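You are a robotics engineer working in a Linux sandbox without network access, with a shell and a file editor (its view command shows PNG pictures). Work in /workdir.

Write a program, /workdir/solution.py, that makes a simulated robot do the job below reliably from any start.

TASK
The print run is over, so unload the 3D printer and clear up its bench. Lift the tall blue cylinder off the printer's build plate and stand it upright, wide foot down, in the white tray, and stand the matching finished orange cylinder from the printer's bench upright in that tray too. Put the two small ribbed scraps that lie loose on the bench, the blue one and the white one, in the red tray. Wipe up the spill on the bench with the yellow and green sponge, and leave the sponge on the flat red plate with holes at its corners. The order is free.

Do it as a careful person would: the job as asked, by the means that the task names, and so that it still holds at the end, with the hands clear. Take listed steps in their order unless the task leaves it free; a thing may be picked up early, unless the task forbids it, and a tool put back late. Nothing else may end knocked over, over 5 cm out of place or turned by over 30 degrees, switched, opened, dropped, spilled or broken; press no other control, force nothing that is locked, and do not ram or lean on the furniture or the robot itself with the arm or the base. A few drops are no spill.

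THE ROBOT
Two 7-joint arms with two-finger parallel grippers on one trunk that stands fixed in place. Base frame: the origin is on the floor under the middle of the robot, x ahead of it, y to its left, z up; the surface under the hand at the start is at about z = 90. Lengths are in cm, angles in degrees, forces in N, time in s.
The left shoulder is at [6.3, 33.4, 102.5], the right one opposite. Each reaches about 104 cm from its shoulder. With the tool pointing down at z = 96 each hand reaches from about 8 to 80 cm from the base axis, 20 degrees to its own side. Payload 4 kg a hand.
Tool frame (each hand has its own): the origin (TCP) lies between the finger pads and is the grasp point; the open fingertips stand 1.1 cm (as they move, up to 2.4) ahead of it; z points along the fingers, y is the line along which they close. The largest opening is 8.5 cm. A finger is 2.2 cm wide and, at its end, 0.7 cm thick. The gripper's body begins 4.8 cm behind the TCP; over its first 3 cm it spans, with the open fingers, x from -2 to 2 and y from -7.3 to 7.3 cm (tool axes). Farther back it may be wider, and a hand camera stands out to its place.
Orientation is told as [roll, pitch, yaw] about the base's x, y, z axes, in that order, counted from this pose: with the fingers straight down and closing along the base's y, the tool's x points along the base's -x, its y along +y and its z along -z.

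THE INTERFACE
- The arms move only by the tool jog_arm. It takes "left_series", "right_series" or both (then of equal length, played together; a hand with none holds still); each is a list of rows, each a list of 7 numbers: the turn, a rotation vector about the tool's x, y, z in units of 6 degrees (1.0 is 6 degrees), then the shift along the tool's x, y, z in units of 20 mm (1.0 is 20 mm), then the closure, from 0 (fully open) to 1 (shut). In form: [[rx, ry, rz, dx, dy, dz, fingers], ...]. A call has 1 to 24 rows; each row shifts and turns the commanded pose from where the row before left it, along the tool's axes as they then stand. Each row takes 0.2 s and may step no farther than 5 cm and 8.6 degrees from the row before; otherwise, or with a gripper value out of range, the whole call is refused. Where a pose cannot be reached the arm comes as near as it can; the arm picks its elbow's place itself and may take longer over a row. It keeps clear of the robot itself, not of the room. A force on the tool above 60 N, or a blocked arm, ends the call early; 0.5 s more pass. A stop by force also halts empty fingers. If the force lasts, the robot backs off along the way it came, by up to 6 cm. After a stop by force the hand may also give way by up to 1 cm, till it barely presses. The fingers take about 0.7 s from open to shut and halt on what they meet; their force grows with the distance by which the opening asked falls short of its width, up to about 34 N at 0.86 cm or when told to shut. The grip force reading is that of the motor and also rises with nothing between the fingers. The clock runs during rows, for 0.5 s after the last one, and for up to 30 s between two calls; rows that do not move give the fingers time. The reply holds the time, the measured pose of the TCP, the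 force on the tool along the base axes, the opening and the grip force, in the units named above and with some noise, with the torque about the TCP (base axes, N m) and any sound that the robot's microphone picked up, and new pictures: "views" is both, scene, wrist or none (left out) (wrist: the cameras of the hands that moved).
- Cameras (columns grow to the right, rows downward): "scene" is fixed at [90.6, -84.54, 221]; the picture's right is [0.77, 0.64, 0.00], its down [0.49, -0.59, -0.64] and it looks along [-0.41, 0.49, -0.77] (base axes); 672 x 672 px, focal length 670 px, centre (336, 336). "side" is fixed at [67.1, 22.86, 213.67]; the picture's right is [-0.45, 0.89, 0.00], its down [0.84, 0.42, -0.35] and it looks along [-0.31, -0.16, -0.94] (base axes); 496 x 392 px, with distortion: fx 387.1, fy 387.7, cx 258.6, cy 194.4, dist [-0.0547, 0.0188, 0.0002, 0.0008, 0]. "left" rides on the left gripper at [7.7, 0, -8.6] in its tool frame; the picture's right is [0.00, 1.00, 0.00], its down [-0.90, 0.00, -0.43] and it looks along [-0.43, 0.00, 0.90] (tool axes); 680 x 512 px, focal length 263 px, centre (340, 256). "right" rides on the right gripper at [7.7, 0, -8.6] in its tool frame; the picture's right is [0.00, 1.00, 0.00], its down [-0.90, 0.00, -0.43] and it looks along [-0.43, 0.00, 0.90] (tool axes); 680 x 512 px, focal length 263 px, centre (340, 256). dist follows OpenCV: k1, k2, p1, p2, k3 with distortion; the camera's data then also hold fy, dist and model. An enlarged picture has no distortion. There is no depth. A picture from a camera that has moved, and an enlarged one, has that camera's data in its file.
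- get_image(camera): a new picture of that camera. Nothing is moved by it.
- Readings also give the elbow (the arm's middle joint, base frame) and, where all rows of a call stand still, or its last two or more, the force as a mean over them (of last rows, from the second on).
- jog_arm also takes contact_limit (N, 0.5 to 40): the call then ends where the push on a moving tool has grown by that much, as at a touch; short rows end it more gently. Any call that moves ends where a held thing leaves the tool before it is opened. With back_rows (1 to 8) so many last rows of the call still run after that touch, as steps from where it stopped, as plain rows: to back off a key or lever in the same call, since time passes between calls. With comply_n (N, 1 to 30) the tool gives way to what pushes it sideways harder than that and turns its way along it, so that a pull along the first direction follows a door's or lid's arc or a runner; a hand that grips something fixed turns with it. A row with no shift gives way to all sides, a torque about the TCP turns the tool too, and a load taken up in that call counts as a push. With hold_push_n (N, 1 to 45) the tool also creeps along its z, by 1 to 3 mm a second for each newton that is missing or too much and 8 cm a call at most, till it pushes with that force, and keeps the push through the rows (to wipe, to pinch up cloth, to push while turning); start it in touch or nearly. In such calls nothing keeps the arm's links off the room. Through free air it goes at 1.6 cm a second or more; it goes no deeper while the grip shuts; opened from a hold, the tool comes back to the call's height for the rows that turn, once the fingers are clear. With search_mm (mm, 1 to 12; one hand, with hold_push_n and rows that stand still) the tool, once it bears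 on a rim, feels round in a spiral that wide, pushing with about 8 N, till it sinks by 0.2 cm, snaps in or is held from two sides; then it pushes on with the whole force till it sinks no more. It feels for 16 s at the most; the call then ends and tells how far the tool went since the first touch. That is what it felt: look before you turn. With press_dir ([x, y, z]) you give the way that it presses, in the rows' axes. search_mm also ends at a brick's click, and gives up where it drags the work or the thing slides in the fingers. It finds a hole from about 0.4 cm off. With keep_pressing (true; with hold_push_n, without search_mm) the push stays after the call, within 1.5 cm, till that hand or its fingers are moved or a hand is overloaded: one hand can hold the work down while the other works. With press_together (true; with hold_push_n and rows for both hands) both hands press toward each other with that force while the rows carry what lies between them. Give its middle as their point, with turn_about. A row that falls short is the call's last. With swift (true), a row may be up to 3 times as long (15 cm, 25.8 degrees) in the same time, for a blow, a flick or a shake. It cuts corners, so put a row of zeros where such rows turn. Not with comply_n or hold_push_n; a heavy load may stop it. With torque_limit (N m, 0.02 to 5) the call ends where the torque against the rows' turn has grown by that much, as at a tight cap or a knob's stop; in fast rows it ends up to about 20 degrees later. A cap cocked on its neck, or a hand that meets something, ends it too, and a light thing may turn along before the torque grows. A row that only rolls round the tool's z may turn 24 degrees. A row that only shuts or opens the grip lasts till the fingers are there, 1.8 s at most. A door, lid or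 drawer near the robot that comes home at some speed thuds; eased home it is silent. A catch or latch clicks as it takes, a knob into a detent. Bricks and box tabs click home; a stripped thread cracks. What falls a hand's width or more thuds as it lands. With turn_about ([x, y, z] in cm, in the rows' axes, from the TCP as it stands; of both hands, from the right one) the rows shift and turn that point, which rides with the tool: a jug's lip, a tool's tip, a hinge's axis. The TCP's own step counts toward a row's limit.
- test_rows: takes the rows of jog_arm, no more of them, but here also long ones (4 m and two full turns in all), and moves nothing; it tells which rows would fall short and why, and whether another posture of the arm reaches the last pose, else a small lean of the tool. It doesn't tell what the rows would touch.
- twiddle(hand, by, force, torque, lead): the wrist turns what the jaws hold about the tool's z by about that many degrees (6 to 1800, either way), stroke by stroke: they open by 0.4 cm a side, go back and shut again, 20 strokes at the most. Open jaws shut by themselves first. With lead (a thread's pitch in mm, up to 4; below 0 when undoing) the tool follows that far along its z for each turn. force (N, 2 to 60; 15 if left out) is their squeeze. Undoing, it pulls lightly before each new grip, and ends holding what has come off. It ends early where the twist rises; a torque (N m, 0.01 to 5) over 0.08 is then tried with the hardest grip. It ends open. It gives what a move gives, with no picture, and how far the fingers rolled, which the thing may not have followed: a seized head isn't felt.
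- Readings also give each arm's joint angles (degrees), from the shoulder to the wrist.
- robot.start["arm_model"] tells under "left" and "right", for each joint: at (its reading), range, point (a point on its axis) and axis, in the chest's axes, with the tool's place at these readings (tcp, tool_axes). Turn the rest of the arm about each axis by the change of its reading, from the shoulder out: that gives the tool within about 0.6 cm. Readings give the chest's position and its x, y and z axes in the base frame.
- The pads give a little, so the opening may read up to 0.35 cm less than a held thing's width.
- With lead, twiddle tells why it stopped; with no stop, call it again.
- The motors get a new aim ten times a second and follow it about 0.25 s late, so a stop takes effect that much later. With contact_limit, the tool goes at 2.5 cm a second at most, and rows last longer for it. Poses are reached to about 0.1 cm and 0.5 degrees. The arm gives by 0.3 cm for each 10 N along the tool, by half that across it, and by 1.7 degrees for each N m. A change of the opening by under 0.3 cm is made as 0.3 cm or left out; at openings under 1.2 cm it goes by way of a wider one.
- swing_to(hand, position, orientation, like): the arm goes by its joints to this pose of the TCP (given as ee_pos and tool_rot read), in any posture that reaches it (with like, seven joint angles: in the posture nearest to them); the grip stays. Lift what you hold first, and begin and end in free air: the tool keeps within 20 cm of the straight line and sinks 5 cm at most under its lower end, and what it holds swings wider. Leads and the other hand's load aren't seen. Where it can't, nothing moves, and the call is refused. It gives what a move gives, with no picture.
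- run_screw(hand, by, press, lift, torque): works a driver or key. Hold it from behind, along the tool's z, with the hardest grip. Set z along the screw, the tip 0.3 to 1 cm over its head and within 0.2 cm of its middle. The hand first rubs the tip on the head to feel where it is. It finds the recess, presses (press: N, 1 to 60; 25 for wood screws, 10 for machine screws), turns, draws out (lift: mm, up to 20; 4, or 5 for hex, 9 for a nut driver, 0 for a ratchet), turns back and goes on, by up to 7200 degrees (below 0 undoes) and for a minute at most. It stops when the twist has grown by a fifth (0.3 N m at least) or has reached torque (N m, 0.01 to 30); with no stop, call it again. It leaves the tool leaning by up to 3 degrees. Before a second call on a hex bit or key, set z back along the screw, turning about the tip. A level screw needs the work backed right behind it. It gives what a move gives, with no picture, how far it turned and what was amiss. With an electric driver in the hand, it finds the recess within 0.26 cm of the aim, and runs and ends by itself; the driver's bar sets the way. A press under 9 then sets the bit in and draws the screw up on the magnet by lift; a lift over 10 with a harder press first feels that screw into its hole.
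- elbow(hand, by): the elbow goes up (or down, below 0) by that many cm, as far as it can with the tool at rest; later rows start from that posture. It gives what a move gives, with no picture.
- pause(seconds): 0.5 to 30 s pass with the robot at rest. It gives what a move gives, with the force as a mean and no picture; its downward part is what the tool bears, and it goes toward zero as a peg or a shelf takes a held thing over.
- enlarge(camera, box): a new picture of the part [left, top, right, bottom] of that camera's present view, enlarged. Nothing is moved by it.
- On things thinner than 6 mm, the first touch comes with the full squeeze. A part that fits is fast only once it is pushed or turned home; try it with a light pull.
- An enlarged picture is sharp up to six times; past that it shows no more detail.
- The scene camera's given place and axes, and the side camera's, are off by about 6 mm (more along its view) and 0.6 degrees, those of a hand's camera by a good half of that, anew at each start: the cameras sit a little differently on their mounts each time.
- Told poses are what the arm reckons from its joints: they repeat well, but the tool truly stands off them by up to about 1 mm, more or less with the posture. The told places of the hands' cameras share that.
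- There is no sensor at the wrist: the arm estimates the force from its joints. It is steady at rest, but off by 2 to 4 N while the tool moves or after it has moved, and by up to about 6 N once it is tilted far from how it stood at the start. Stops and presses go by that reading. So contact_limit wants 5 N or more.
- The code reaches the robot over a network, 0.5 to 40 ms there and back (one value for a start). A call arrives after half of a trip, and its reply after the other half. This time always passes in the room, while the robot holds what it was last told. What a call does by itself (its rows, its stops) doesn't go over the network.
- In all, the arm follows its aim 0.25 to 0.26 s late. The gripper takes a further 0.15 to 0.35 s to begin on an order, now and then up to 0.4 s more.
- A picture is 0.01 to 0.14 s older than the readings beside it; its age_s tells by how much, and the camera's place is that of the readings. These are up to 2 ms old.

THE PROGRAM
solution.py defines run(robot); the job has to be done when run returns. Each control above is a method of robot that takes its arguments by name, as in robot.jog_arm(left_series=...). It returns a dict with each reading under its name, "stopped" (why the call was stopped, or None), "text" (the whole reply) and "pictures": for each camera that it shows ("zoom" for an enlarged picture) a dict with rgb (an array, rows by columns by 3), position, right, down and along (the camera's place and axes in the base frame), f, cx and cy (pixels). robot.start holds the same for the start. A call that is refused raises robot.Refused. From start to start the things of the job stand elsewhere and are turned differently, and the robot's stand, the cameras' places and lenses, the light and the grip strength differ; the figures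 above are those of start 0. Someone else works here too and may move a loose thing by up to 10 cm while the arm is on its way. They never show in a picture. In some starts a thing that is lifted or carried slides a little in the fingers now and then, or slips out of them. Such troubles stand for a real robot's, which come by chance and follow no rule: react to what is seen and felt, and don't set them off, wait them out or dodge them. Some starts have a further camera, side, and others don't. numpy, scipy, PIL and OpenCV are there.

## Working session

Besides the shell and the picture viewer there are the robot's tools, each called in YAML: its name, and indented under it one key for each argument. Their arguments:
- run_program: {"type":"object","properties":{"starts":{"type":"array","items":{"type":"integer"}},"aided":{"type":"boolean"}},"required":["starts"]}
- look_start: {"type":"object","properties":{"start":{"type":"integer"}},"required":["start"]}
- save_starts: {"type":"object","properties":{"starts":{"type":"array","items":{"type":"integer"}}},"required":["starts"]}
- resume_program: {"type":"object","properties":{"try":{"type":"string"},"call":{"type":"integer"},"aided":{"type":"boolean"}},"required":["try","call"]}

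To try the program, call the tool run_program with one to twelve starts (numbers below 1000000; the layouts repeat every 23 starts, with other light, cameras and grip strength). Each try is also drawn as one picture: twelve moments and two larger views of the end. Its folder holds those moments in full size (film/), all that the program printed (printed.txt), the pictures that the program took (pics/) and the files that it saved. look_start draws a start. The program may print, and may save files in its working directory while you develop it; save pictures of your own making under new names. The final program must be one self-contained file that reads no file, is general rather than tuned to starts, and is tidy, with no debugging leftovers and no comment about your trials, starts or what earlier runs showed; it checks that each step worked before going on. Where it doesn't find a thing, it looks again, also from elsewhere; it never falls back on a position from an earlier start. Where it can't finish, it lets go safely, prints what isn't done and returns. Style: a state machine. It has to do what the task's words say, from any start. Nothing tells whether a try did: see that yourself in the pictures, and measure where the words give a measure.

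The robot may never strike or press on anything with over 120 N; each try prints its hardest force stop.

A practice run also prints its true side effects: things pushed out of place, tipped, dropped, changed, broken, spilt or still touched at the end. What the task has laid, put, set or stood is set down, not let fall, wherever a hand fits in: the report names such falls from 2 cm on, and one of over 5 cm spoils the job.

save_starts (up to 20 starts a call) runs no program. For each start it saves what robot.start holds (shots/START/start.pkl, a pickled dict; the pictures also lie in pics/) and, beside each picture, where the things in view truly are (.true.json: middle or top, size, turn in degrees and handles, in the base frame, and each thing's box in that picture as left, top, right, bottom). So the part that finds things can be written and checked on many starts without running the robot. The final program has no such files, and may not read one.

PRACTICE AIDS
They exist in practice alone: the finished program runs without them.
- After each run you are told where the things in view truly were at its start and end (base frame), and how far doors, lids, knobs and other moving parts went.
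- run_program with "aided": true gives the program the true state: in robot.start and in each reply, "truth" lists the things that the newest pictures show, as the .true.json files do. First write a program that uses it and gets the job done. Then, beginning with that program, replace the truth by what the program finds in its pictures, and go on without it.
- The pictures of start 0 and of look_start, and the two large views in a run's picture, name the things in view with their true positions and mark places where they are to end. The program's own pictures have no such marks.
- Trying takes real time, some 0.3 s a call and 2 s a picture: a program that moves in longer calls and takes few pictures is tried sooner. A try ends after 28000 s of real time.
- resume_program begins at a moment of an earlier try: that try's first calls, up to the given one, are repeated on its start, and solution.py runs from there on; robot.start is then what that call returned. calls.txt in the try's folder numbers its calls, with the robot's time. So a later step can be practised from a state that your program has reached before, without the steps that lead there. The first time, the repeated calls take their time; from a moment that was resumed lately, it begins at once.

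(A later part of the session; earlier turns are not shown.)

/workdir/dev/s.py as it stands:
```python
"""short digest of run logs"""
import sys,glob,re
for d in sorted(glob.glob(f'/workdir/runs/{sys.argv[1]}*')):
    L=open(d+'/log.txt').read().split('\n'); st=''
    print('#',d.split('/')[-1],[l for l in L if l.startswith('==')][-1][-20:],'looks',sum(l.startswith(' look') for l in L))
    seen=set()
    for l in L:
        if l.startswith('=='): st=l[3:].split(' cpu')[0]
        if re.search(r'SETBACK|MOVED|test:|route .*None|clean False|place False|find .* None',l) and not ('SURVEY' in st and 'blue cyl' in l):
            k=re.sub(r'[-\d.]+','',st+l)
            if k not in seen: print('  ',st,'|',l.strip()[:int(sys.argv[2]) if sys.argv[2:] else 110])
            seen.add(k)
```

run_program:
  starts: [0,6,8,11,17,19]

```text
start 0: the program ran to its end; ended at 351 s after 235 calls; force stops 0; side effects: none; picture: runs/012_start0/film.png
truly, at the start (base frame, cm): blue cylinder middle [78.3, 2.7, 106.1], turned -92.0 degrees; finished parts tray top [25.1, -17.7, 90.3], turned 103.0 degrees; printed cylinder middle [20.2, -58.3, 96.8], turned 55.0 degrees; support scrap middle [46.0, -19.8, 90.5], turned 108.0 degrees; scrap tray middle [42.4, 14.5, 91.7], turned -9.0 degrees; support scrap middle [33.9, -52.3, 90.5], turned 146.0 degrees; sponge middle [23.3, 24.7, 91.6]; printed base plate middle [35.1, 44.5, 90.9], turned -138.0 degrees; cable chain middle [60.5, 8.7, 122.9], slid to 0.0 (shut 0.0, open 5.2); printer print button middle [56.9, -22.1, 105.2], slid to -0.0 (shut 0.0, open 0.2); support scrap middle [42.5, 18.4, 90.9], turned 55.0 degrees; support scrap middle [45.9, 10.5, 90.9], turned 101.0 degrees; printer heat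 button middle [56.9, -25.3, 105.2], slid to -0.0 (shut 0.0, open 0.2); printer purge button middle [56.9, -28.5, 105.2], slid to -0.0 (shut 0.0, open 0.2); printer home button middle [56.9, -22.1, 102.4], slid to -0.0 (shut 0.0, open 0.2); printer bed out button middle [56.9, -25.3, 102.4], slid to -0.0 (shut 0.0, open 0.2)
truly, at the end (base frame, cm): blue cylinder middle [26.0, -22.5, 97.2], turned -162.0 degrees; finished parts tray top [25.1, -17.7, 90.3], turned 103.0 degrees; printed cylinder middle [24.1, -11.8, 97.2], turned 163.0 degrees; support scrap middle [38.7, 14.9, 90.9], turned 9.0 degrees; scrap tray middle [42.4, 14.5, 91.7], turned -9.0 degrees; support scrap middle [43.5, 14.0, 90.9], turned -150.0 degrees; sponge middle [35.3, 44.3, 93.4]; printed base plate middle [35.1, 44.5, 90.9], turned -138.0 degrees; sanding block middle [50.5, 59.0, 91.5], turned -32.0 degrees
truly, parts that move: cable chain slides from 0 (shut) to 52 (open) mm: 0 at the start, 0 to 0 on the way, 0 at the end; printer print button slides from 0 (shut) to 2 (open) mm: -0 at the start, -0 to -0 on the way, -0 at the end; printer heat button slides from 0 (shut) to 2 (open) mm: -0 at the start, -0 to -0 on the way, -0 at the end; printer purge button slides from 0 (shut) to 2 (open) mm: -0 at the start, -0 to -0 on the way, -0 at the end; printer home button slides from 0 (shut) to 2 (open) mm: -0 at the start, -0 to -0 on the way, -0 at the end; printer bed out button slides from 0 (shut) to 2 (open) mm: -0 at the start, -0 to -0 on the way, -0 at the end; printer gantry slides from 0 (shut) to 162 (open) mm: 0 at the start, 0 to 0 on the way, 0 at the end; printer stop button slides from 0 (shut) to 2 (open) mm: -0 at the start, -0 to -0 on the way, -0 at the end
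carry (blue scrap): stopped in row 9 (right hand): the held thing left
The job is done.

start 6: the program ran to its end; ended at 315 s after 240 calls; force stops 0; side effects: none; picture: runs/012_start6/film.png
truly, at the start (base frame, cm): blue cylinder middle [83.3, 12.7, 106.1], turned -92.0 degrees; finished parts tray top [33.3, -6.9, 90.3], turned -2.0 degrees; printed cylinder middle [24.6, -48.8, 96.8], turned -63.0 degrees; support scrap middle [49.7, 0.3, 90.5], turned -5.0 degrees; scrap tray middle [45.3, 21.9, 91.7], turned -153.0 degrees; support scrap middle [32.4, -51.7, 90.5], turned -107.0 degrees; sponge middle [23.0, 41.1, 91.6]; printed base plate middle [41.1, 47.7, 90.9], turned 114.0 degrees; finished parts tray middle [33.3, -6.9, 91.5], turned -2.0 degrees; printer heat button middle [61.9, -15.3, 105.2], slid to -0.0 (shut 0.0, open 0.2); printer print button middle [61.9, -12.1, 105.2], slid to -0.0 (shut 0.0, open 0.2); printer purge button middle [61.9, -18.5, 105.2], slid to -0.0 (shut 0.0, open 0.2); printer bed out button middle [61.9, -15.3, 102.4], slid to -0.0 (shut 0.0, open 0.2); printer home button middle [61.9, -12.1, 102.4], slid to -0.0 (shut 0.0, open 0.2); printer stop button middle [61.9, -18.5, 102.4], slid to -0.0 (shut 0.0, open 0.2); printer load button middle [61.9, -15.3, 99.7], slid to -0.0 (shut 0.0, open 0.2)
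truly, at the end (base frame, cm): blue cylinder middle [38.2, -7.4, 97.2], turned -72.0 degrees; finished parts tray top [33.3, -6.9, 90.3], turned -2.0 degrees; printed cylinder middle [27.9, -7.2, 97.2], turned 25.0 degrees; support scrap middle [47.8, 24.6, 90.9], turned 40.0 degrees; scrap tray middle [45.3, 21.9, 91.7], turned -153.0 degrees; support scrap middle [45.0, 21.4, 90.9], turned 30.0 degrees; sponge middle [41.1, 47.7, 93.4]; printed base plate middle [41.1, 47.7, 90.9], turned 114.0 degrees
truly, parts that move: printer heat button slides from 0 (shut) to 2 (open) mm: -0 at the start, -0 to -0 on the way, -0 at the end; printer print button slides from 0 (shut) to 2 (open) mm: -0 at the start, -0 to -0 on the way, -0 at the end; printer purge button slides from 0 (shut) to 2 (open) mm: -0 at the start, -0 to -0 on the way, -0 at the end; printer bed out button slides from 0 (shut) to 2 (open) mm: -0 at the start, -0 to -0 on the way, -0 at the end; printer home button slides from 0 (shut) to 2 (open) mm: -0 at the start, -0 to -0 on the way, -0 at the end; printer stop button slides from 0 (shut) to 2 (open) mm: -0 at the start, -0 to -0 on the way, -0 at the end; printer load button slides from 0 (shut) to 2 (open) mm: -0 at the start, -0 to -0 on the way, -0 at the end; cable chain slides from 0 (shut) to 52 (open) mm: 0 at the start, 0 to 0 on the way, 0 at the end
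carry (white scrap): stopped in row 18 (right hand): the held thing le
The job is done.

start 8: the program ran to its end; ended at 315 s after 207 calls; force stops 0; side effects: none; picture: runs/012_start8/film.png
truly, at the start (base frame, cm): blue cylinder middle [78.3, 7.7, 106.1], turned -92.0 degrees; finished parts tray top [30.1, -14.1, 90.3], turned 144.0 degrees; printed cylinder middle [32.1, -56.6, 96.8], turned 14.0 degrees; support scrap middle [52.2, -2.1, 90.5], turned 170.0 degrees; scrap tray middle [39.0, 15.0, 91.7], turned 168.0 degrees; support scrap middle [25.5, -49.3, 90.5], turned 138.0 degrees; sponge middle [30.1, 44.0, 91.6]; printed base plate middle [38.0, 29.6, 90.9], turned -10.0 degrees; cable chain middle [60.5, 13.7, 122.9], slid to 0.0 (shut 0.0, open 5.2); printer print button middle [56.9, -17.1, 105.2], slid to -0.0 (shut 0.0, open 0.2); printer heat button middle [56.9, -20.3, 105.2], slid to -0.0 (shut 0.0, open 0.2); printer purge button middle [56.9, -23.5, 105.2], slid to -0.0 (shut 0.0, open 0.2); printer home button middle [56.9, -17.1, 102.4], slid to -0.0 (shut 0.0, open 0.2); printer bed out button middle [56.9, -20.3, 102.4], slid to -0.0 (shut 0.0, open 0.2); finished parts tray middle [30.1, -14.1, 91.5], turned 144.0 degrees; printer stop button middle [56.9, -23.5, 102.4], slid to -0.0 (shut 0.0, open 0.2)
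truly, at the end (base frame, cm): blue cylinder middle [34.5, -16.8, 97.2], turned -147.0 degrees; finished parts tray top [30.1, -14.1, 90.3], turned 144.0 degrees; printed cylinder middle [25.7, -11.0, 97.2], turned 104.0 degrees; support scrap middle [35.1, 14.4, 90.9], turned -131.0 degrees; scrap tray middle [39.0, 15.0, 91.7], turned 168.0 degrees; support scrap middle [40.4, 16.1, 90.9], turned -100.0 degrees; sponge middle [37.8, 29.5, 93.4]; printed base plate middle [38.0, 29.6, 90.9], turned -10.0 degrees; sanding block middle [50.5, 64.0, 91.5], turned -32.0 degrees
truly, parts that move: cable chain slides from 0 (shut) to 52 (open) mm: 0 at the start, 0 to 0 on the way, 0 at the end; printer print button slides from 0 (shut) to 2 (open) mm: -0 at the start, -0 to -0 on the way, -0 at the end; printer heat button slides from 0 (shut) to 2 (open) mm: -0 at the start, -0 to -0 on the way, -0 at the end; printer purge button slides from 0 (shut) to 2 (open) mm: -0 at the start, -0 to -0 on the way, -0 at the end; printer home button slides from 0 (shut) to 2 (open) mm: -0 at the start, -0 to -0 on the way, -0 at the end; printer bed out button slides from 0 (shut) to 2 (open) mm: -0 at the start, -0 to -0 on the way, -0 at the end; printer stop button slides from 0 (shut) to 2 (open) mm: -0 at the start, -0 to -0 on the way, -0 at the end; printer gantry slides from 0 (shut) to 162 (open) mm: 0 at the start, 0 to 0 on the way, 0 at the end
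The job is done.

start 11: the program ran to its end; ended at 290 s after 201 calls; force stops 0; side effects: none; picture: runs/012_start11/film.png
truly, at the start (base frame, cm): blue cylinder middle [78.3, 7.7, 106.1], turned -92.0 degrees; finished parts tray top [27.7, -12.4, 90.3], turned 42.0 degrees; printed cylinder middle [24.4, -48.4, 96.8], turned -9.0 degrees; support scrap middle [55.7, -5.7, 90.5], turned 85.0 degrees; scrap tray middle [40.0, 13.1, 91.7], turned -126.0 degrees; support scrap middle [29.7, -39.3, 90.5], turned -98.0 degrees; sponge middle [28.0, 35.3, 91.6]; printed base plate middle [38.8, 32.8, 90.9], turned 89.0 degrees; cable chain middle [60.5, 13.7, 122.9], slid to 0.0 (shut 0.0, open 5.2); printer print button middle [56.9, -17.1, 105.2], slid to -0.0 (shut 0.0, open 0.2); printer heat button middle [56.9, -20.3, 105.2], slid to -0.0 (shut 0.0, open 0.2); printer purge button middle [56.9, -23.5, 105.2], slid to -0.0 (shut 0.0, open 0.2); printer home button middle [56.9, -17.1, 102.4], slid to -0.0 (shut 0.0, open 0.2); support scrap middle [34.8, 11.8, 90.9], turned -16.0 degrees; printer bed out button middle [56.9, -20.3, 102.4], slid to -0.0 (shut 0.0, open 0.2); printer stop button middle [56.9, -23.5, 102.4], slid to -0.0 (shut 0.0, open 0.2)
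truly, at the end (base frame, cm): blue cylinder middle [30.7, -6.8, 97.2], turned -142.0 degrees; finished parts tray top [27.7, -12.4, 90.3], turned 42.0 degrees; printed cylinder middle [23.7, -15.9, 97.2], turned 72.0 degrees; support scrap middle [41.6, 15.9, 90.9], turned 129.0 degrees; scrap tray middle [40.0, 13.1, 91.7], turned -126.0 degrees; support scrap middle [39.7, 13.0, 90.9], turned -39.0 degrees; sponge middle [38.7, 32.8, 93.4]; printed base plate middle [38.8, 32.8, 90.9], turned 89.0 degrees; sanding block middle [50.5, 64.0, 91.5], turned -32.0 degrees
truly, parts that move: cable chain slides from 0 (shut) to 52 (open) mm: 0 at the start, 0 to 0 on the way, 0 at the end; printer print button slides from 0 (shut) to 2 (open) mm: -0 at the start, -0 to -0 on the way, -0 at the end; printer heat button slides from 0 (shut) to 2 (open) mm: -0 at the start, -0 to -0 on the way, -0 at the end; printer purge button slides from 0 (shut) to 2 (open) mm: -0 at the start, -0 to -0 on the way, -0 at the end; printer home button slides from 0 (shut) to 2 (open) mm: -0 at the start, -0 to -0 on the way, -0 at the end; printer bed out button slides from 0 (shut) to 2 (open) mm: -0 at the start, -0 to -0 on the way, -0 at the end; printer stop button slides from 0 (shut) to 2 (open) mm: -0 at the start, -0 to -0 on the way, -0 at the end; printer gantry slides from 0 (shut) to 162 (open) mm: 0 at the start, 0 to 0 on the way, 0 at the end
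The job is done.

start 17: the program ran to its end; ended at 622 s after 519 calls; force stops 0; side effects: done tray was pushed out of place; done tray is still touched; picture: runs/012_start17/film.png
truly, at the start (base frame, cm): blue cylinder middle [83.3, 17.7, 106.1], turned -92.0 degrees; finished parts tray top [30.3, -4.7, 90.3], turned 138.0 degrees; printed cylinder middle [22.6, -38.6, 96.8], turned -96.0 degrees; support scrap middle [61.3, 7.1, 90.5], turned 140.0 degrees; scrap tray middle [43.7, 22.8, 91.7], turned 7.0 degrees; support scrap middle [29.0, -21.8, 90.5], turned 34.0 degrees; sponge middle [26.4, 45.9, 91.6]; printed base plate middle [42.7, 37.9, 90.9], turned 26.0 degrees; printer print button middle [61.9, -7.1, 105.2], slid to -0.0 (shut 0.0, open 0.2); printer heat button middle [61.9, -10.3, 105.2], slid to -0.0 (shut 0.0, open 0.2); printer home button middle [61.9, -7.1, 102.4], slid to -0.0 (shut 0.0, open 0.2); printer purge button middle [61.9, -13.5, 105.2], slid to -0.0 (shut 0.0, open 0.2); printer bed out button middle [61.9, -10.3, 102.4], slid to -0.0 (shut 0.0, open 0.2); printer stop button middle [61.9, -13.5, 102.4], slid to -0.0 (shut 0.0, open 0.2); printer unload button middle [61.9, -7.1, 99.7], slid to -0.0 (shut 0.0, open 0.2); printer load button middle [61.9, -10.3, 99.7], slid to -0.0 (shut 0.0, open 0.2)
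truly, at the end (base frame, cm): blue cylinder middle [47.6, -16.7, 96.8], turned -71.0 degrees; finished parts tray top [13.2, -13.0, 74.3], turned 98.0 degrees; printed cylinder middle [22.6, -38.6, 96.8], turned -96.0 degrees; support scrap middle [61.3, 7.1, 90.5], turned 140.0 degrees; scrap tray middle [43.7, 22.8, 91.7], turned 7.0 degrees; support scrap middle [43.7, 22.7, 90.9], turned 12.0 degrees; sponge middle [42.6, 37.9, 93.4]; printed base plate middle [42.7, 37.9, 90.9], turned 26.0 degrees
truly, parts that move: printer print button slides from 0 (shut) to 2 (open) mm: -0 at the start, -0 to -0 on the way, -0 at the end; printer heat button slides from 0 (shut) to 2 (open) mm: -0 at the start, -0 to -0 on the way, -0 at the end; printer home button slides from 0 (shut) to 2 (open) mm: -0 at the start, -0 to -0 on the way, -0 at the end; printer purge button slides from 0 (shut) to 2 (open) mm: -0 at the start, -0 to -0 on the way, -0 at the end; printer bed out button slides from 0 (shut) to 2 (open) mm: -0 at the start, -0 to -0 on the way, -0 at the end; printer stop button slides from 0 (shut) to 2 (open) mm: -0 at the start, -0 to -0 on the way, -0 at the end; printer unload button slides from 0 (shut) to 2 (open) mm: -0 at the start, -0 to -0 on the way, -0 at the end; printer load button slides from 0 (shut) to 2 (open) mm: -0 at the start, -0 to -0 on the way, -0 at the end
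reach (blue scrap): there is no clear way to grasp it
reach (blue scrap): there is no clear way to grasp it
reach (blue scrap): there is no clear way to grasp it
find (blue cylinder): the white tray is nowhere to be seen
find (orange cylinder): the white tray is nowhere to be seen
reach (blue scrap): there is no clear way to grasp it
reach (blue scrap): there is no clear way to grasp it
reach (blue scrap): there is no clear way to grasp it
find (blue cylinder): the white tray is nowhere to be seen
find (orange cylinder): the white tray is nowhere to be seen
reach (blue scrap): there is no clear way to grasp it
reach (blue scrap): there is no clear way to grasp it
reach (blue scrap): there is no clear way to grasp it
find (blue cylinder): the white tray is nowhere to be seen
find (orange cylinder): the white tray is nowhere to be seen
Not done: the blue scrap is not in the red tray; the blue cylinder is not in the white tray; the orange cylinder is not in the white tray.

start 19: the program ran to its end; ended at 377 s after 273 calls; force stops 0; side effects: none; picture: runs/012_start19/film.png
truly, at the start (base frame, cm): blue cylinder middle [78.3, -37.3, 106.1], turned -92.0 degrees; finished parts tray top [25.8, -58.5, 90.3], turned 153.0 degrees; printed cylinder middle [18.0, -85.0, 96.8], turned -161.0 degrees; support scrap middle [54.7, -60.1, 90.5], turned -74.0 degrees; scrap tray middle [40.9, -32.6, 91.7], turned -20.0 degrees; support scrap middle [37.4, -96.3, 90.5], turned -129.0 degrees; sponge middle [24.7, -4.2, 91.6]; printed base plate middle [36.0, -11.8, 90.9], turned 92.0 degrees; open glue pot middle [47.0, -6.5, 90.9], turned -90.0 degrees; foam glue dabber middle [51.5, -12.5, 92.5]; laptop lid middle [68.4, 5.4, 102.2],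 turned to 123.0 degrees (shut 0.0, open 135.0); cable chain middle [60.5, -31.3, 122.9], slid to 0.0 (shut 0.0, open 5.2); support scrap middle [43.6, -37.2, 90.9], turned 90.0 degrees; finished parts tray middle [25.8, -58.5, 91.5], turned 153.0 degrees; support scrap middle [41.7, -28.8, 90.9], turned 44.0 degrees; printer print button middle [56.9, -62.1, 105.2], slid to -0.0 (shut 0.0, open 0.2)
truly, at the end (base frame, cm): blue cylinder middle [31.8, -59.3, 97.2], turned 168.0 degrees; finished parts tray top [25.8, -58.5, 90.3], turned 153.0 degrees; printed cylinder middle [20.9, -56.1, 97.2], turned -141.0 degrees; support scrap middle [43.4, -32.6, 90.9], turned -46.0 degrees; scrap tray middle [40.9, -32.6, 91.7], turned -20.0 degrees; support scrap middle [39.4, -33.4, 90.9], turned -71.0 degrees; sponge middle [36.1, -11.6, 93.4]; printed base plate middle [36.0, -11.8, 90.9], turned 92.0 degrees; finished parts tray middle [25.8, -58.5, 91.5], turned 153.0 degrees; printer print button middle [56.9, -62.1, 105.2], slid to -0.0 (shut 0.0, open 0.2); printer heat button middle [56.9, -65.3, 105.2], slid to -0.0 (shut 0.0, open 0.2); printer purge button middle [56.9, -68.5, 105.2], slid to -0.0 (shut 0.0, open 0.2); printer home button middle [56.9, -62.1, 102.4], slid to -0.0 (shut 0.0, open 0.2); printer bed out button middle [56.9, -65.3, 102.4], slid to -0.0 (shut 0.0, open 0.2); parts scale tare button middle [47.4, 50.5, 91.9], slid to -0.0 (shut 0.0, open 0.2); printer stop button middle [56.9, -68.5, 102.4], slid to -0.0 (shut 0.0, open 0.2)
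truly, parts that move: laptop lid turns from 0 (shut) to 135 (open) degrees: 123 at the start, 123 to 123 on the way, 123 at the end; cable chain slides from 0 (shut) to 52 (open) mm: 0 at the start, 0 to 0 on the way, 0 at the end; printer print button slides from 0 (shut) to 2 (open) mm: -0 at the start, -0 to -0 on the way, -0 at the end; printer gantry slides from 0 (shut) to 162 (open) mm: 0 at the start, 0 to 0 on the way, 0 at the end; printer heat button slides from 0 (shut) to 2 (open) mm: -0 at the start, -0 to -0 on the way, -0 at the end; printer purge button slides from 0 (shut) to 2 (open) mm: -0 at the start, -0 to -0 on the way, -0 at the end; printer home button slides from 0 (shut) to 2 (open) mm: -0 at the start, -0 to -0 on the way, -0 at the end; printer bed out button slides from 0 (shut) to 2 (open) mm: -0 at the start, -0 to -0 on the way, -0 at the end
The job is done.
```

```bash
cd /workdir && ls runs | tail -20 && python3 dev/s.py 012_start17 220 | head -150
```

```text
004_start4
005_start4
006_start4
008_start49
008_start63
009_start4
010_start1
010_start4
011_start0
011_start2
011_start3
011_start5
011_start6
011_start7
012_start0
012_start11
012_start17
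012_start19
012_start6
012_start8
# 012_start17 nder call 517 cpu 75 looks 119
   REACH blue scrap call 60 | !! SETBACK there is no clear way to grasp it
   CARRY blue cylinder call 136 | test: left hand would fall short: row 12 (row 12: the arm would meet the other arm; short by 2.9 cm and 4.0 degrees; no clear posture reaches the last pose from here; it does with the tool turned by [-1.0,
   CARRY blue cylinder call 136 | route left [ 33. -10. 106. 120.  73.  46.] None 0.3s
   CARRY blue cylinder call 136 | test: left hand would fall short: row 17, 18 (row 17: the arm would meet the other arm; short by 2.2 cm and 2.0 degrees; no clear posture reaches the last pose from here; it does with the tool turned by [-1
   CARRY blue cylinder call 136 | test: left hand would fall short: row 20 (row 20: the arm would meet the robot's body; short by 1.5 cm and 0.0 degrees; another posture of the arm reaches the last pose)
   CARRY blue cylinder call 136 | test: left hand would fall short: row 15, 16 (row 15: the arm would meet the robot's body; short by 0.7 cm and 1.0 degrees; another posture of the arm reaches the last pose)
   CARRY blue cylinder call 136 | test: left hand would fall short: row 16, 17, 18 (row 16: the arm would meet the robot's body; short by 1.4 cm and 1.0 degrees; another posture of the arm reaches the last pose)
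   FIND blue cylinder call 162 | find white tray None | [(np.float32(0.032), (1.0), (0.32), ([ 1,  3,  0, 14]))]
   FIND blue cylinder call 162 | find white tray None | [(np.float32(0.028), (1.0), (0.21), ([11,  0,  1,  0]))]
   FIND blue cylinder call 162 | find white tray None | [(np.float32(0.024), (1.0), (0.32), ([2, 8, 8, 0]))]
   FIND blue cylinder call 162 | find white tray None | [(np.float32(0.031), (0.96), (0.33), ([ 1,  5, 12,  0]))]
   FIND blue cylinder call 162 | test: left hand would fall short: row 1, 2, 3, 4, 5 (row 1: joint 1, 6 at its end (1 is at the shoulder); short by 1.6 cm and 3.0 degrees; another posture of the arm reaches the last pose)
   FIND blue cylinder call 162 | route left [ 48.  59. 120. 121.  14.  -5.] None 0.0s
   FIND blue cylinder call 162 | !! SETBACK the white tray is nowhere to be seen
   FIND orange cylinder call 212 | find white tray None | [(np.float32(0.032), (1.0), (0.36), ([ 6,  0,  0, 14]))]
   FIND orange cylinder call 212 | find white tray None | [(np.float32(0.026), (0.89), (0.28), ([4, 1, 0, 9]))]
   FIND orange cylinder call 212 | find white tray None | [(np.float32(0.03), (0.75), (0.29), ([ 1,  0, 11,  0]))]
   FIND orange cylinder call 212 | test: left hand would fall short: row 1, 2, 3, 4, 5 (row 1: joint 1, 6 at its end (1 is at the shoulder); short by 1.8 cm and 3.0 degrees; another posture of the arm reaches the last pose)
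   FIND orange cylinder call 212 | route left [ 48.  59. 120. 121.  14.  -5.] None 0.0s
   FIND orange cylinder call 212 | !! SETBACK the white tray is nowhere to be seen
   FIND orange cylinder call 456 | find white tray None | [(np.float32(0.021), (0.95), (0.25), ([10,  3,  0,  0]))]
```

```bash
cd /workdir && wc -l src/*.py && cat src/6_job.py
```

```text
  295 src/1_shapes.py
  146 src/2_vision.py
  435 src/3_finders.py
  287 src/4_arm.py
  162 src/5_plans.py
  515 src/6_job.py
 1840 total
# ---------------------------------------------------------------------------- the job

CHORES = {WHITE_SCRAP: RED_TRAY, BLUE_SCRAP: RED_TRAY, SPONGE: PLATE,
          BLUE_CYLINDER: WHITE_TRAY, ORANGE_CYLINDER: WHITE_TRAY}
MOST_TRIES, MOST_WIPES, MOST_INSPECTIONS = 9, 6, 3
LOOK_FROM = {WHITE_TRAY: 38, RED_TRAY: 32, PLATE: 31, SPONGE: 29, SPILL: 31, BLUE_SCRAP: 28, WHITE_SCRAP: 28,
             BLUE_CYLINDER: 32, ORANGE_CYLINDER: 32}
UNKNOWN_ROOM = [Block(np.array([100.0, 0.0]), 0, (48, 200), 0, 200), Block(np.array([60.0, 0.0]), 0, (45, 200), 0, 106)]


class State(Enum):
    SURVEY = auto()
    CHOOSE = auto()
    FIND = auto()
    REACH = auto()
    GRIP = auto()
    WIPE = auto()
    CARRY = auto()
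    SET_DOWN = auto()
    CHECK = auto()
    RECOVER = auto()
    INSPECT = auto()
    FINISH = auto()
    END = auto()


class Job:
    """The state machine: each state is the method of its name, and gives the next state."""

    def __init__(self, robot):
        self.arms = [Arm(robot, hand) for hand in ("right", "left")]
        self.first_views = {arm: View(robot.start["pictures"][arm.hand], arm.tool, arm.width)
                            for arm in self.arms if arm.hand in robot.start["pictures"]}
        self.bench = Bench()
        self.arm, self.name, self.plan = self.arms[0], None, None
        self.done, self.slipped, self.tries = set(), set(), Counter()
        self.wiped = False

    def run(self):
        state = State.SURVEY
        while state is not State.END:
            try:
                state = getattr(self, state.name.lower())()
            except Setback as setback:
                print(f"{state.name.lower()} ({self.name}): {setback}")
                state = State.END if state is State.FINISH else State.RECOVER
        self.report()

    # -- states

    def survey(self):
        """Look over the bench with both hands, find the printer, then the rest."""
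        self.tries[State.SURVEY] += 1
        views = [view for arm in self.arms for view in self.look_around(arm)]
        if not self.find_the_printer(views):
            raise Setback("the printer is nowhere to be seen")
        for name in (RED_TRAY, SPONGE, PLATE, WHITE_TRAY, *CYLINDERS, SPILL, *SCRAPS):
            self.bench.locate(name, views)
        for view in views:
            self.bench.note_ground(view)
        return State.CHOOSE

    def choose(self):
        """Take the chores in turn; one that keeps failing waits till the others have been tried."""
        waiting = [name for name in CHORES if name not in self.done and self.tries[name] < MOST_TRIES]
        if not waiting:
            return State.INSPECT
        self.name = min(waiting, key=lambda name: self.tries[name] // 3)
        return State.FIND

    def find(self):
        """Look closely at where the thing is to go, and then at the thing."""
        needs_wiping = self.name == SPONGE and not self.wiped and self.tries[SPILL] == 0
        if needs_wiping and not self.sight(SPILL):
            self.tries[SPILL] = MOST_WIPES
        for name in (CHORES[self.name], self.name):
            if not self.sight(name):
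                self.tries[self.name] += 2
                raise Setback(f"the {name} is nowhere to be seen")
        if self.in_place(self.name) and not self.wants_wiping() and self.name not in self.slipped:
            self.done.add(self.name)
            return State.CHOOSE
        return State.REACH

    def reach(self):
        """Choose the arm and the grasp, and bring the hand to the start of its way in."""
        thing = self.bench.things[self.name]
        blocks = self.bench.blocks(self.name) + [MAST]
        least, plenty = (0.1, 0.8) if self.name in SCRAPS or self.in_printer(thing) else (0.25, 1.5)
        grasps = list(self.grasps(thing))
        options = []
        for arm in self.arms:
            for plan in distinct_plans(arm.ranked(grasps, blocks, least, plenty), 3):
                cost = plan.cost + self.outlook(arm.imagined(plan, thing)) + self.stretch(arm, thing.middle) / 25
                options.append((cost, arm, plan))
        for _, arm, plan in sorted(options, key=lambda option: option[0]):
            self.take_turn(arm)
            arm.fingers(plan.opening)
            if self.go(arm, plan.hover):
                self.plan = plan
                return State.GRIP
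        raise Setback("there is no clear way to grasp it")

    def grip(self):
        """Go in, watching that the thing is still there, close the fingers and lift."""
        arm, plan = self.arm, self.plan
        thing = self.bench.things[self.name]
        arm.way_out = [plan.hover]
        self.follow_thing(thing)
        if self.name in CYLINDERS:
            arm.slide(plan.pose.shifted(-6.2 * unit(plan.way_in)), contact_limit=10)
            self.follow_thing(thing)
        arm.slide(plan.pose.shifted(-1.5 * unit(plan.way_in)), contact_limit=8)
        if arm.feel(plan.pose, 0.3, 7) > 0.35:
            raise Setback("the hand met something on its way in")
        arm.fingers(SPONGE_SQUEEZED if self.name == SPONGE else 0)
        arm.take_load(self.bench.things.pop(self.name))
        arm.held.pose.origin[1] -= self.off_centre(arm.held)
        if not self.width_fits(arm):
            raise Setback(f"the fingers closed to {arm.width} cm")
        lift = 0.8 * UP if self.in_printer(thing) else np.zeros(3)
        arm.way_out = [arm.tool.shifted(lift), plan.hover.shifted(lift)]
        arm.back_out()
        if not self.holds(arm):
            raise Setback("it is not in the hand")
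        return State.WIPE if self.wants_wiping() else State.CARRY

    def wipe(self):
        """Rub the sponge over what is left of the spill, then look whether it is gone."""
        arm, spill = self.arm, self.bench.things[SPILL]
        self.tries[SPILL] += 1
        stain = points_within(grown_outline(spill.outline, 0.7), 0.7)
        for start, end in wiping_lanes(arm, stain, self.obstacles(arm)):
            self.stroke(arm, start, end)
        view = self.look_at([arm], spill.outline, LOOK_FROM[SPILL])
        if view is None:
            raise Setback("there is no place to see the spill from")
        self.wiped = self.is_clean(view)
        return State.WIPE if self.wants_wiping() else State.CARRY

    def carry(self):
        """Bring the thing over its place, and see that this place has not moved meanwhile."""
        arm, goal = self.arm, self.bench.things[CHORES[self.name]]
        giving_up = self.tries[self.name] >= MOST_TRIES
        if not any(self.bring_to(arm, self.ways_down(arm, only_resting)) for only_resting in (giving_up, True)):
            raise Setback("there is no clear place to set it down")
        view = self.look(arm)
        if goal.depth_in(arm.load().middle) < 0 or view.sees(goal.skin()).mean() < 0.5:
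            return State.SET_DOWN
        seen = self.bench.locate(goal.name, [view])
        if seen is None and not self.sight(goal.name, [arm]):
            raise Setback(f"the {goal.name} is nowhere to be seen")
        if seen is None or moved(goal, seen) > 1.2:
            self.tries[self.name] += 0.5
            return State.CARRY
        return State.SET_DOWN

    def set_down(self):
        """Lower the thing till it bears on what is below, let go and rise clear of it."""
        arm, plan = self.arm, self.plan
        arm.way_out = [plan.hover]
        load = Thing(self.name, plan.pose @ arm.held.pose)
        floor = self.bench.floor_at(load.middle, self.name)
        rest = plan.pose if self.name in SCRAPS else plan.pose.shifted((floor - load.skin()[:, 2].min()) * UP)
        overshoot = 0.0 if self.name in SCRAPS else 1.5
        left = arm.feel(rest.shifted(1.2 * UP), 1.0, 7)
        early = left + 1.2 if left > 0.3 else arm.feel(rest.shifted(-overshoot * UP), 0.12, 5.5) - overshoot
        if early > 1.1:
            raise Setback(f"it met something {early:.1f} cm above its place")
        self.let_go(arm, plan.opening)
        self.slipped.discard(self.name)
        return State.CHECK

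    def check(self):
        """Look at what was set down."""
        if self.sight(self.name) and self.in_place(self.name) and not self.wants_wiping():
            self.done.add(self.name)
        else:
            self.tries[self.name] += 1
        return State.CHOOSE

    def recover(self):
        """After a setback: see whether the hand still holds the thing, and get back into the open."""
        if self.name is None:
            return State.SURVEY if self.tries[State.SURVEY] < 3 else State.FINISH
        arm = self.arm
        self.tries[self.name] += 1
        if self.tries[self.name] > MOST_TRIES + 4:
            return State.FINISH
        if arm.held is not None and not self.holds(arm):
            lost = arm.load()
            arm.held = None
            self.slipped.add(lost.name)
            if lost.name in CYLINDERS:
                arm.fingers(self.plan.opening)
            self.bench.things[lost.name] = self.dropped(lost)
        way_out, arm.way_out = arm.way_out, []
        for pose in way_out:
            arm.slide(pose)
        if arm.held is None:
            return State.CHOOSE
        return State.WIPE if self.wants_wiping() else State.CARRY

    def inspect(self):
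        """See that everything is still where it was put, and reopen any chore that does not hold."""
        self.tries[State.INSPECT] += 1
        before = set(self.done)
        for goal in (WHITE_TRAY, RED_TRAY, PLATE):
            names = [name for name in before if CHORES[name] == goal]
            view = self.look_closely(goal, self.arms) if names else None
            for name in names:
                found = view is not None and self.bench.locate(name, [view]) is not None
                if not (found and self.in_place(name)):
                    self.done.discard(name)
        for spill in self.bench.known(SPILL) if self.wiped else ():
            view = self.look_at(self.arms, spill.outline, LOOK_FROM[SPILL])
            if view is not None and not self.is_clean(view):
                self.wiped = False
                self.done.discard(SPONGE)
        again = self.done != before and self.tries[State.INSPECT] < MOST_INSPECTIONS
        return State.CHOOSE if again else State.FINISH

    def finish(self):
        """Put down anything still held, and take both hands clear."""
        for arm in self.arms:
            if arm.held is not None:
                arm.feel(arm.tool.shifted((BENCH - arm.load().skin()[:, 2].min()) * UP), 0.3, 6)
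                self.let_go(arm, min(arm.width + 2.5, FULLY_OPEN))
        for arm in self.arms:
            self.park(arm)
        return State.END

    def report(self):
        missing = [f"the {name} is not {'on' if goal == PLATE else 'in'} the {goal}"
                   for name, goal in CHORES.items() if name not in self.done]
        missing += [] if self.wiped else ["the spill is not wiped up"]
        print("Not done: " + "; ".join(missing) + "." if missing else "The job is done.")

    # -- getting about

    def other(self, arm):
        return self.arms[1 - self.arms.index(arm)]

    def obstacles(self, arm):
        room = [] if PRINTER in self.bench.things else UNKNOWN_ROOM
        return self.bench.blocks() + room + self.other(arm).blocks() + [MAST]

    @staticmethod
    def stretch(arm, point):
        return float(np.linalg.norm((point - arm.shoulder)[:2]))

    def go(self, arm, pose):
        poses = arm.route(pose, self.obstacles(arm))
        if poses is not None:
            arm.move(poses)
        return poses is not None

    def park(self, arm):
        if arm.side * arm.tool.origin[1] > 50 and arm.tool.origin[2] > 120:
            return
        twist = np.clip(arm.present_stance()[3], 35, 325)
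        if not any(self.go(arm, arm.pose_of(np.array([x, arm.side * y, 124, twist, 0, 0]))) for x, y in ((23, 58), (32, 54))):
            raise Setback(f"the {arm.hand} hand cannot get out of the way")

    def take_turn(self, arm):
        """Make this the working arm, with the other one out of its way."""
        if self.other(arm).held is None:
            self.park(self.other(arm))
        self.arm = arm

    # -- looking

    def look(self, arm):
        """A picture from the hand; what it holds is measured anew and then left out of account."""
        view = arm.look()
        if arm.held is not None:
            if arm.held.name not in SCRAPS:
                seen = find_in_hand(view, arm.load())
                if seen is not None:
                    arm.take_load(seen)
            view.hide(arm.load())
        return view

    def look_around(self, arm):
        """Pictures of the middle of the bench and of this arm's side; they also calibrate its camera."""
        views = []
        for x, y, yaw in ((35, 14, 0), (33, 45, 45), (30, 58, 85)):
            if self.go(arm, Pose(np.array([x, arm.side * y, 125.0]), attitude(arm.side * yaw))):
                views.append(arm.look())
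        if not views:
            raise Setback("the hand cannot get over the bench")
        arm.mount = mount_error(views + [view for owner, view in self.first_views.items() if owner is arm])
        for view in views:
            view.correct(arm.mount)
        return views

    def find_the_printer(self, views):
        """Find the printer's buttons, looking along the bench if need be, and then look at them closely."""
        found = self.bench.locate(PRINTER, views)
        for y in (-20, -45, -65, 10, 35):
            if found is None:
                view = self.look_at(self.arms, np.array([[62.0, y, PRINT_BUTTON[2]]]), 48, (45, 35, 55))
                found = view and self.bench.locate(PRINTER, [view])
        if found is None:
            return False
        buttons = found.pose.outward(PRINT_BUTTON + lattice([-2], (0, -6), [0]))
        view = self.look_at(self.arms, buttons, 27, (40, 30, 50))
        if view is not None:
            self.bench.locate(PRINTER, [view])
        return True

    def look_at(self, arms, points, distance, pitches=(0, 18, -15, 35), but=None):
        """A view of the points from the nearest of these arms that can get one, or None."""
        sights = self.bench.blocks(but)
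        room = self.bench.blocks() + [MAST] + ([] if PRINTER in self.bench.things else UNKNOWN_ROOM)
        for arm in sorted(arms, key=lambda arm: self.stretch(arm, points.mean(0)) - 14 * (arm is self.arm)):
            plans = arm.ranked(viewpoints(arm, points, distance, sights, pitches), room, 2.0, 3.5)
            for plan in itertools.islice(plans, 4):
                self.take_turn(arm)
                if self.go(arm, plan.pose):
                    return self.look(arm)
        return None

    def look_closely(self, name, arms):
        """Look at where the thing was last seen; gives the view if it shows the thing."""
        for _ in range(2):
            old = self.bench.things[name]
            if self.in_printer(old):
                view = self.look_at(arms, old.skin()[::7], 44, (62, 55, 70), but=name)
            else:
                view = self.look_at(arms, landmarks(old), LOOK_FROM[name], but=name)
            if view is None:
                return None
            self.bench.note_moves(view, but=[name])
            new = self.bench.locate(name, [view])
            if new is None:
                return None
            self.bench.note_ground(view)
            for tray in self.bench.known(RED_TRAY):
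                if name in (RED_TRAY, *SCRAPS) and tray.depth_in(new.middle) > 0:
                    self.bench.litter = find_litter(view, tray, [new] if name in SCRAPS else [])
            if np.linalg.norm(new.middle - old.middle) < 5:
                break
        return view

    def sight(self, name, arms=None):
        """Get a close look at the thing, searching the bench for it if it is not where it was."""
        arms, printer = arms or self.arms, self.bench.things[PRINTER].pose.origin
        if name == BLUE_CYLINDER and name not in self.bench.things:
            self.bench.things[name] = flat_thing(name, *printer[:2], 0, BUILD_PLATE)
        places = [thing.middle * (1, 1, 0) for thing in self.bench.known(name)]
        if places and self.look_closely(name, arms):
            return True
        grid = [printer + (x, y, 0) for x in (-25, -46) for y in (-12, 12, -38, 38, -64)]
        grid.sort(key=lambda point: np.linalg.norm(point - (places or [printer])[0]))
        for place in [place for place in places if self.bench.in_work_area(place)] + grid:
            view = self.look_at(arms, place + lattice((-2, 2), (-2, 2), [BENCH + 0.5]), 40)
            if view is not None:
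                self.bench.note_moves(view, but=[name])
                if self.bench.locate(name, [view]) and self.look_closely(name, arms):
                    return True
        return False

    def follow_thing(self, thing):
        """Look once more at the thing about to be grasped, and aim at where it is now."""
        arm, plan = self.arm, self.plan
        view, old = self.look(arm), self.bench.things[thing.name]
        blocks = self.bench.blocks(thing.name)
        in_sight = thing.name not in SCRAPS or hidden_share(view.camera.origin, landmarks(old), blocks) < 0.1
        new = self.bench.find(thing.name, [view])
        if new is None and not in_sight:
            return
        if new is None:
            raise Setback("it is no longer there")
        if self.in_printer(new):
            sight = unit((new.middle - view.camera.origin) * (1, 1, 0))
            doubt = 0.4 + 0.003 * np.linalg.norm(new.middle - view.camera.origin) ** 2
            error = np.clip((new.middle - old.middle) @ sight, -doubt, doubt) if doubt > 1.5 else 0
            new = Thing(new.name, new.pose.shifted(-error * sight))
        if moved(old, new) > (1.3 if in_sight and not self.in_printer(new) else 2.0):
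            self.bench.things[thing.name] = new
            raise Setback("it has been moved")
        aimed = Plan(plan.pose.shifted(new.middle - old.middle), plan.way_in, plan.opening, plan.cost)
        if in_sight and arm.room(aimed, blocks, 0, 1) > min(0.3, arm.room(plan, blocks, 0, 1) - 0.05):
            self.bench.things[thing.name], plan.pose = new, aimed.pose

    def is_clean(self, view):
        remains, seen = spill_remains(view, self.bench.things[SPILL])
        return seen > 0.9 and len(remains) < 2

    # -- judging

    def wants_wiping(self):
        return self.name == SPONGE and not self.wiped and self.tries[SPILL] < MOST_WIPES

    @staticmethod
    def in_printer(thing):
        return thing.name in CYLINDERS and thing.upright and thing.pose.origin[2] > BUILD_PLATE - 1

    def in_place(self, name):
        thing, goal = self.bench.things[name], self.bench.things[CHORES[name]]
        if name in CYLINDERS:
            return thing.upright and goal.depth_in(thing.pose.origin) > FOOT_RADIUS + TRAY_WALL - 0.4
        return goal.depth_in(thing.middle) > (3.0 if name == SPONGE else TRAY_WALL + 0.3)

    @staticmethod
    def width_fits(arm):
        low, high = (4.0, 6.5) if arm.held.name == SPONGE else (2.4, 4.2) if arm.held.name in CYLINDERS else (0.6, 3.4)
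        return low < arm.width < high

    def holds(self, arm):
        """Rigid things show by the opening; the sponge has to be seen between the fingers."""
        arm.read(arm.robot.pause(seconds=0.5))
        if not self.width_fits(arm) or arm.held.name != SPONGE:
            return self.width_fits(arm)
        seen = find_in_hand(arm.look(), arm.load())
        if seen is not None:
            arm.take_load(seen)
        return seen is not None

    @staticmethod
    def off_centre(held):
        """How far the fingers push the thing aside as they close on it."""
        if held.name in CYLINDERS:
            return held.pose.outward(held.pose.inward(np.zeros(3))[2] * UP)[1]
        return held.middle[1]

    def dropped(self, thing):
        """The first place to look for a thing that has left the hand."""
        return flat_thing(thing.name, *thing.middle[:2], thing.yaw, self.bench.floor_at(thing.middle, thing.name))

    # -- handling

    def grasps(self, thing):
        if thing.name in SCRAPS:
            return scrap_grasps(thing)
        if thing.name == SPONGE:
            return sponge_grasps(thing)
        if self.in_printer(thing):
            return printer_grasps(thing, self.bench.things[PRINTER])
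        return standing_cylinder_grasps(thing) if thing.upright else fallen_cylinder_grasps(thing)

    def set_downs(self, arm):
        """Ways to put the held thing in its place."""
        held, goal = arm.held, self.bench.things[CHORES[self.name]]
        if held.name in SCRAPS:
            spots = lattice(np.arange(-3.6, 3.7, 1.2), np.arange(-2.4, 2.5, 1.2), [TRAY_FLOOR])
            places = [(goal.pose.outward(spot), 0.15 * np.linalg.norm(spot)) for spot in spots]
            return scrap_set_downs(held, places, min(arm.width, 3.2) + 1.2)
        if held.name == SPONGE:
            top = goal.pose.outward(SIZE[PLATE][2] * UP)
            places = [(top, goal.yaw + half_turn + askew, abs(askew) / 5)
                      for half_turn in (0, 180) for askew in (0, 10, -10, 20, -20)]
            return upright_set_downs(held, places, 4.0, 7.6)
        others = [thing for thing in self.bench.known(*CYLINDERS) if thing.name != held.name]
        return upright_set_downs(held, tray_places(goal, others), 5.0, 6.0)

    def resting_places(self, arm):
        """Ways to put the held thing on a bare part of the bench, where it can be grasped anew."""
        goal = self.bench.things[CHORES[self.name]]
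        places = [(spot, 10 + (np.linalg.norm(spot - goal.middle) + np.linalg.norm(spot - arm.tool.origin)) / 40)
                  for spot in self.bench.bare_spots(2.5 if self.name in SCRAPS else 5.5)]
        if self.name in SCRAPS:
            return scrap_set_downs(arm.held, sorted(places, key=lambda place: place[1])[:20], arm.width + 1.5)
        places = [(spot, yaw, cost) for spot, cost in places for yaw in range(0, 360, 12)]
        return upright_set_downs(arm.held, places, 5.0, 7.6 if self.name == SPONGE else 6.0)

    def ways_down(self, arm, only_resting=False):
        """The ways to put the held thing down, the best first."""
        plans = itertools.chain(self.resting_places(arm), () if only_resting else self.set_downs(arm))
        blocks = self.bench.blocks(self.name, *[PLATE] * (self.name == SPONGE)) + [MAST]
        return arm.ranked(plans, blocks, *((0.15, 0.8) if self.name in SCRAPS else (0.7, 2.0)))

    def outlook(self, arm):
        """The cost of all that this arm still has to do with what it holds."""
        cost = min((plan.cost for plan in itertools.islice(self.ways_down(arm), 1)), default=50)
        if self.wants_wiping():
            places = [(self.bench.things[SPILL].middle, yaw, 0) for yaw in range(0, 360, 30)]
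            cost += 20 * all(arm.slack(plan.pose) < 12 for plan in upright_set_downs(arm.held, places, 0, 0))
        return cost

    def bring_to(self, arm, plans):
        for plan in itertools.islice(plans, 5):
            if self.go(arm, plan.hover):
                self.plan = plan
                return True
        return False

    def let_go(self, arm, opening):
        """Open the fingers and rise till they are above the thing."""
        thing = arm.load()
        arm.held = None
        arm.fingers(opening)
        self.bench.things[thing.name] = self.dropped(thing)
        rise = max(thing.skin()[:, 2].max(), BENCH + 3.5) + 3.0 - arm.tool.outward(fingertip(opening) * UP)[2]
        arm.way_out = [arm.tool.shifted(rise * UP)]
        arm.back_out()

    def stroke(self, arm, start, end):
        """Press the sponge on the bench at one end of a lane, and rub to the other end and back."""
        if not self.go(arm, start.shifted(3.0 * UP)):
            return
        arm.way_out = [arm.tool]
        arm.slide(start.shifted(1.0 * UP), contact_limit=7)
        arm.feel(start.shifted(-0.7 * UP), 0.15, 5)
        for target in (end, start):
            arm.way_out = [Pose(((start.origin + end.origin) / 2) + 3.0 * UP, start.axes)]
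            level = target.shifted((arm.tool.origin[2] - target.origin[2]) * UP)
            arm.slide(level, 1.0, hold_push_n=6)
        arm.way_out = [start.shifted(3.0 * UP)]
        arm.back_out()


def run(robot):
    Job(robot).run()
```

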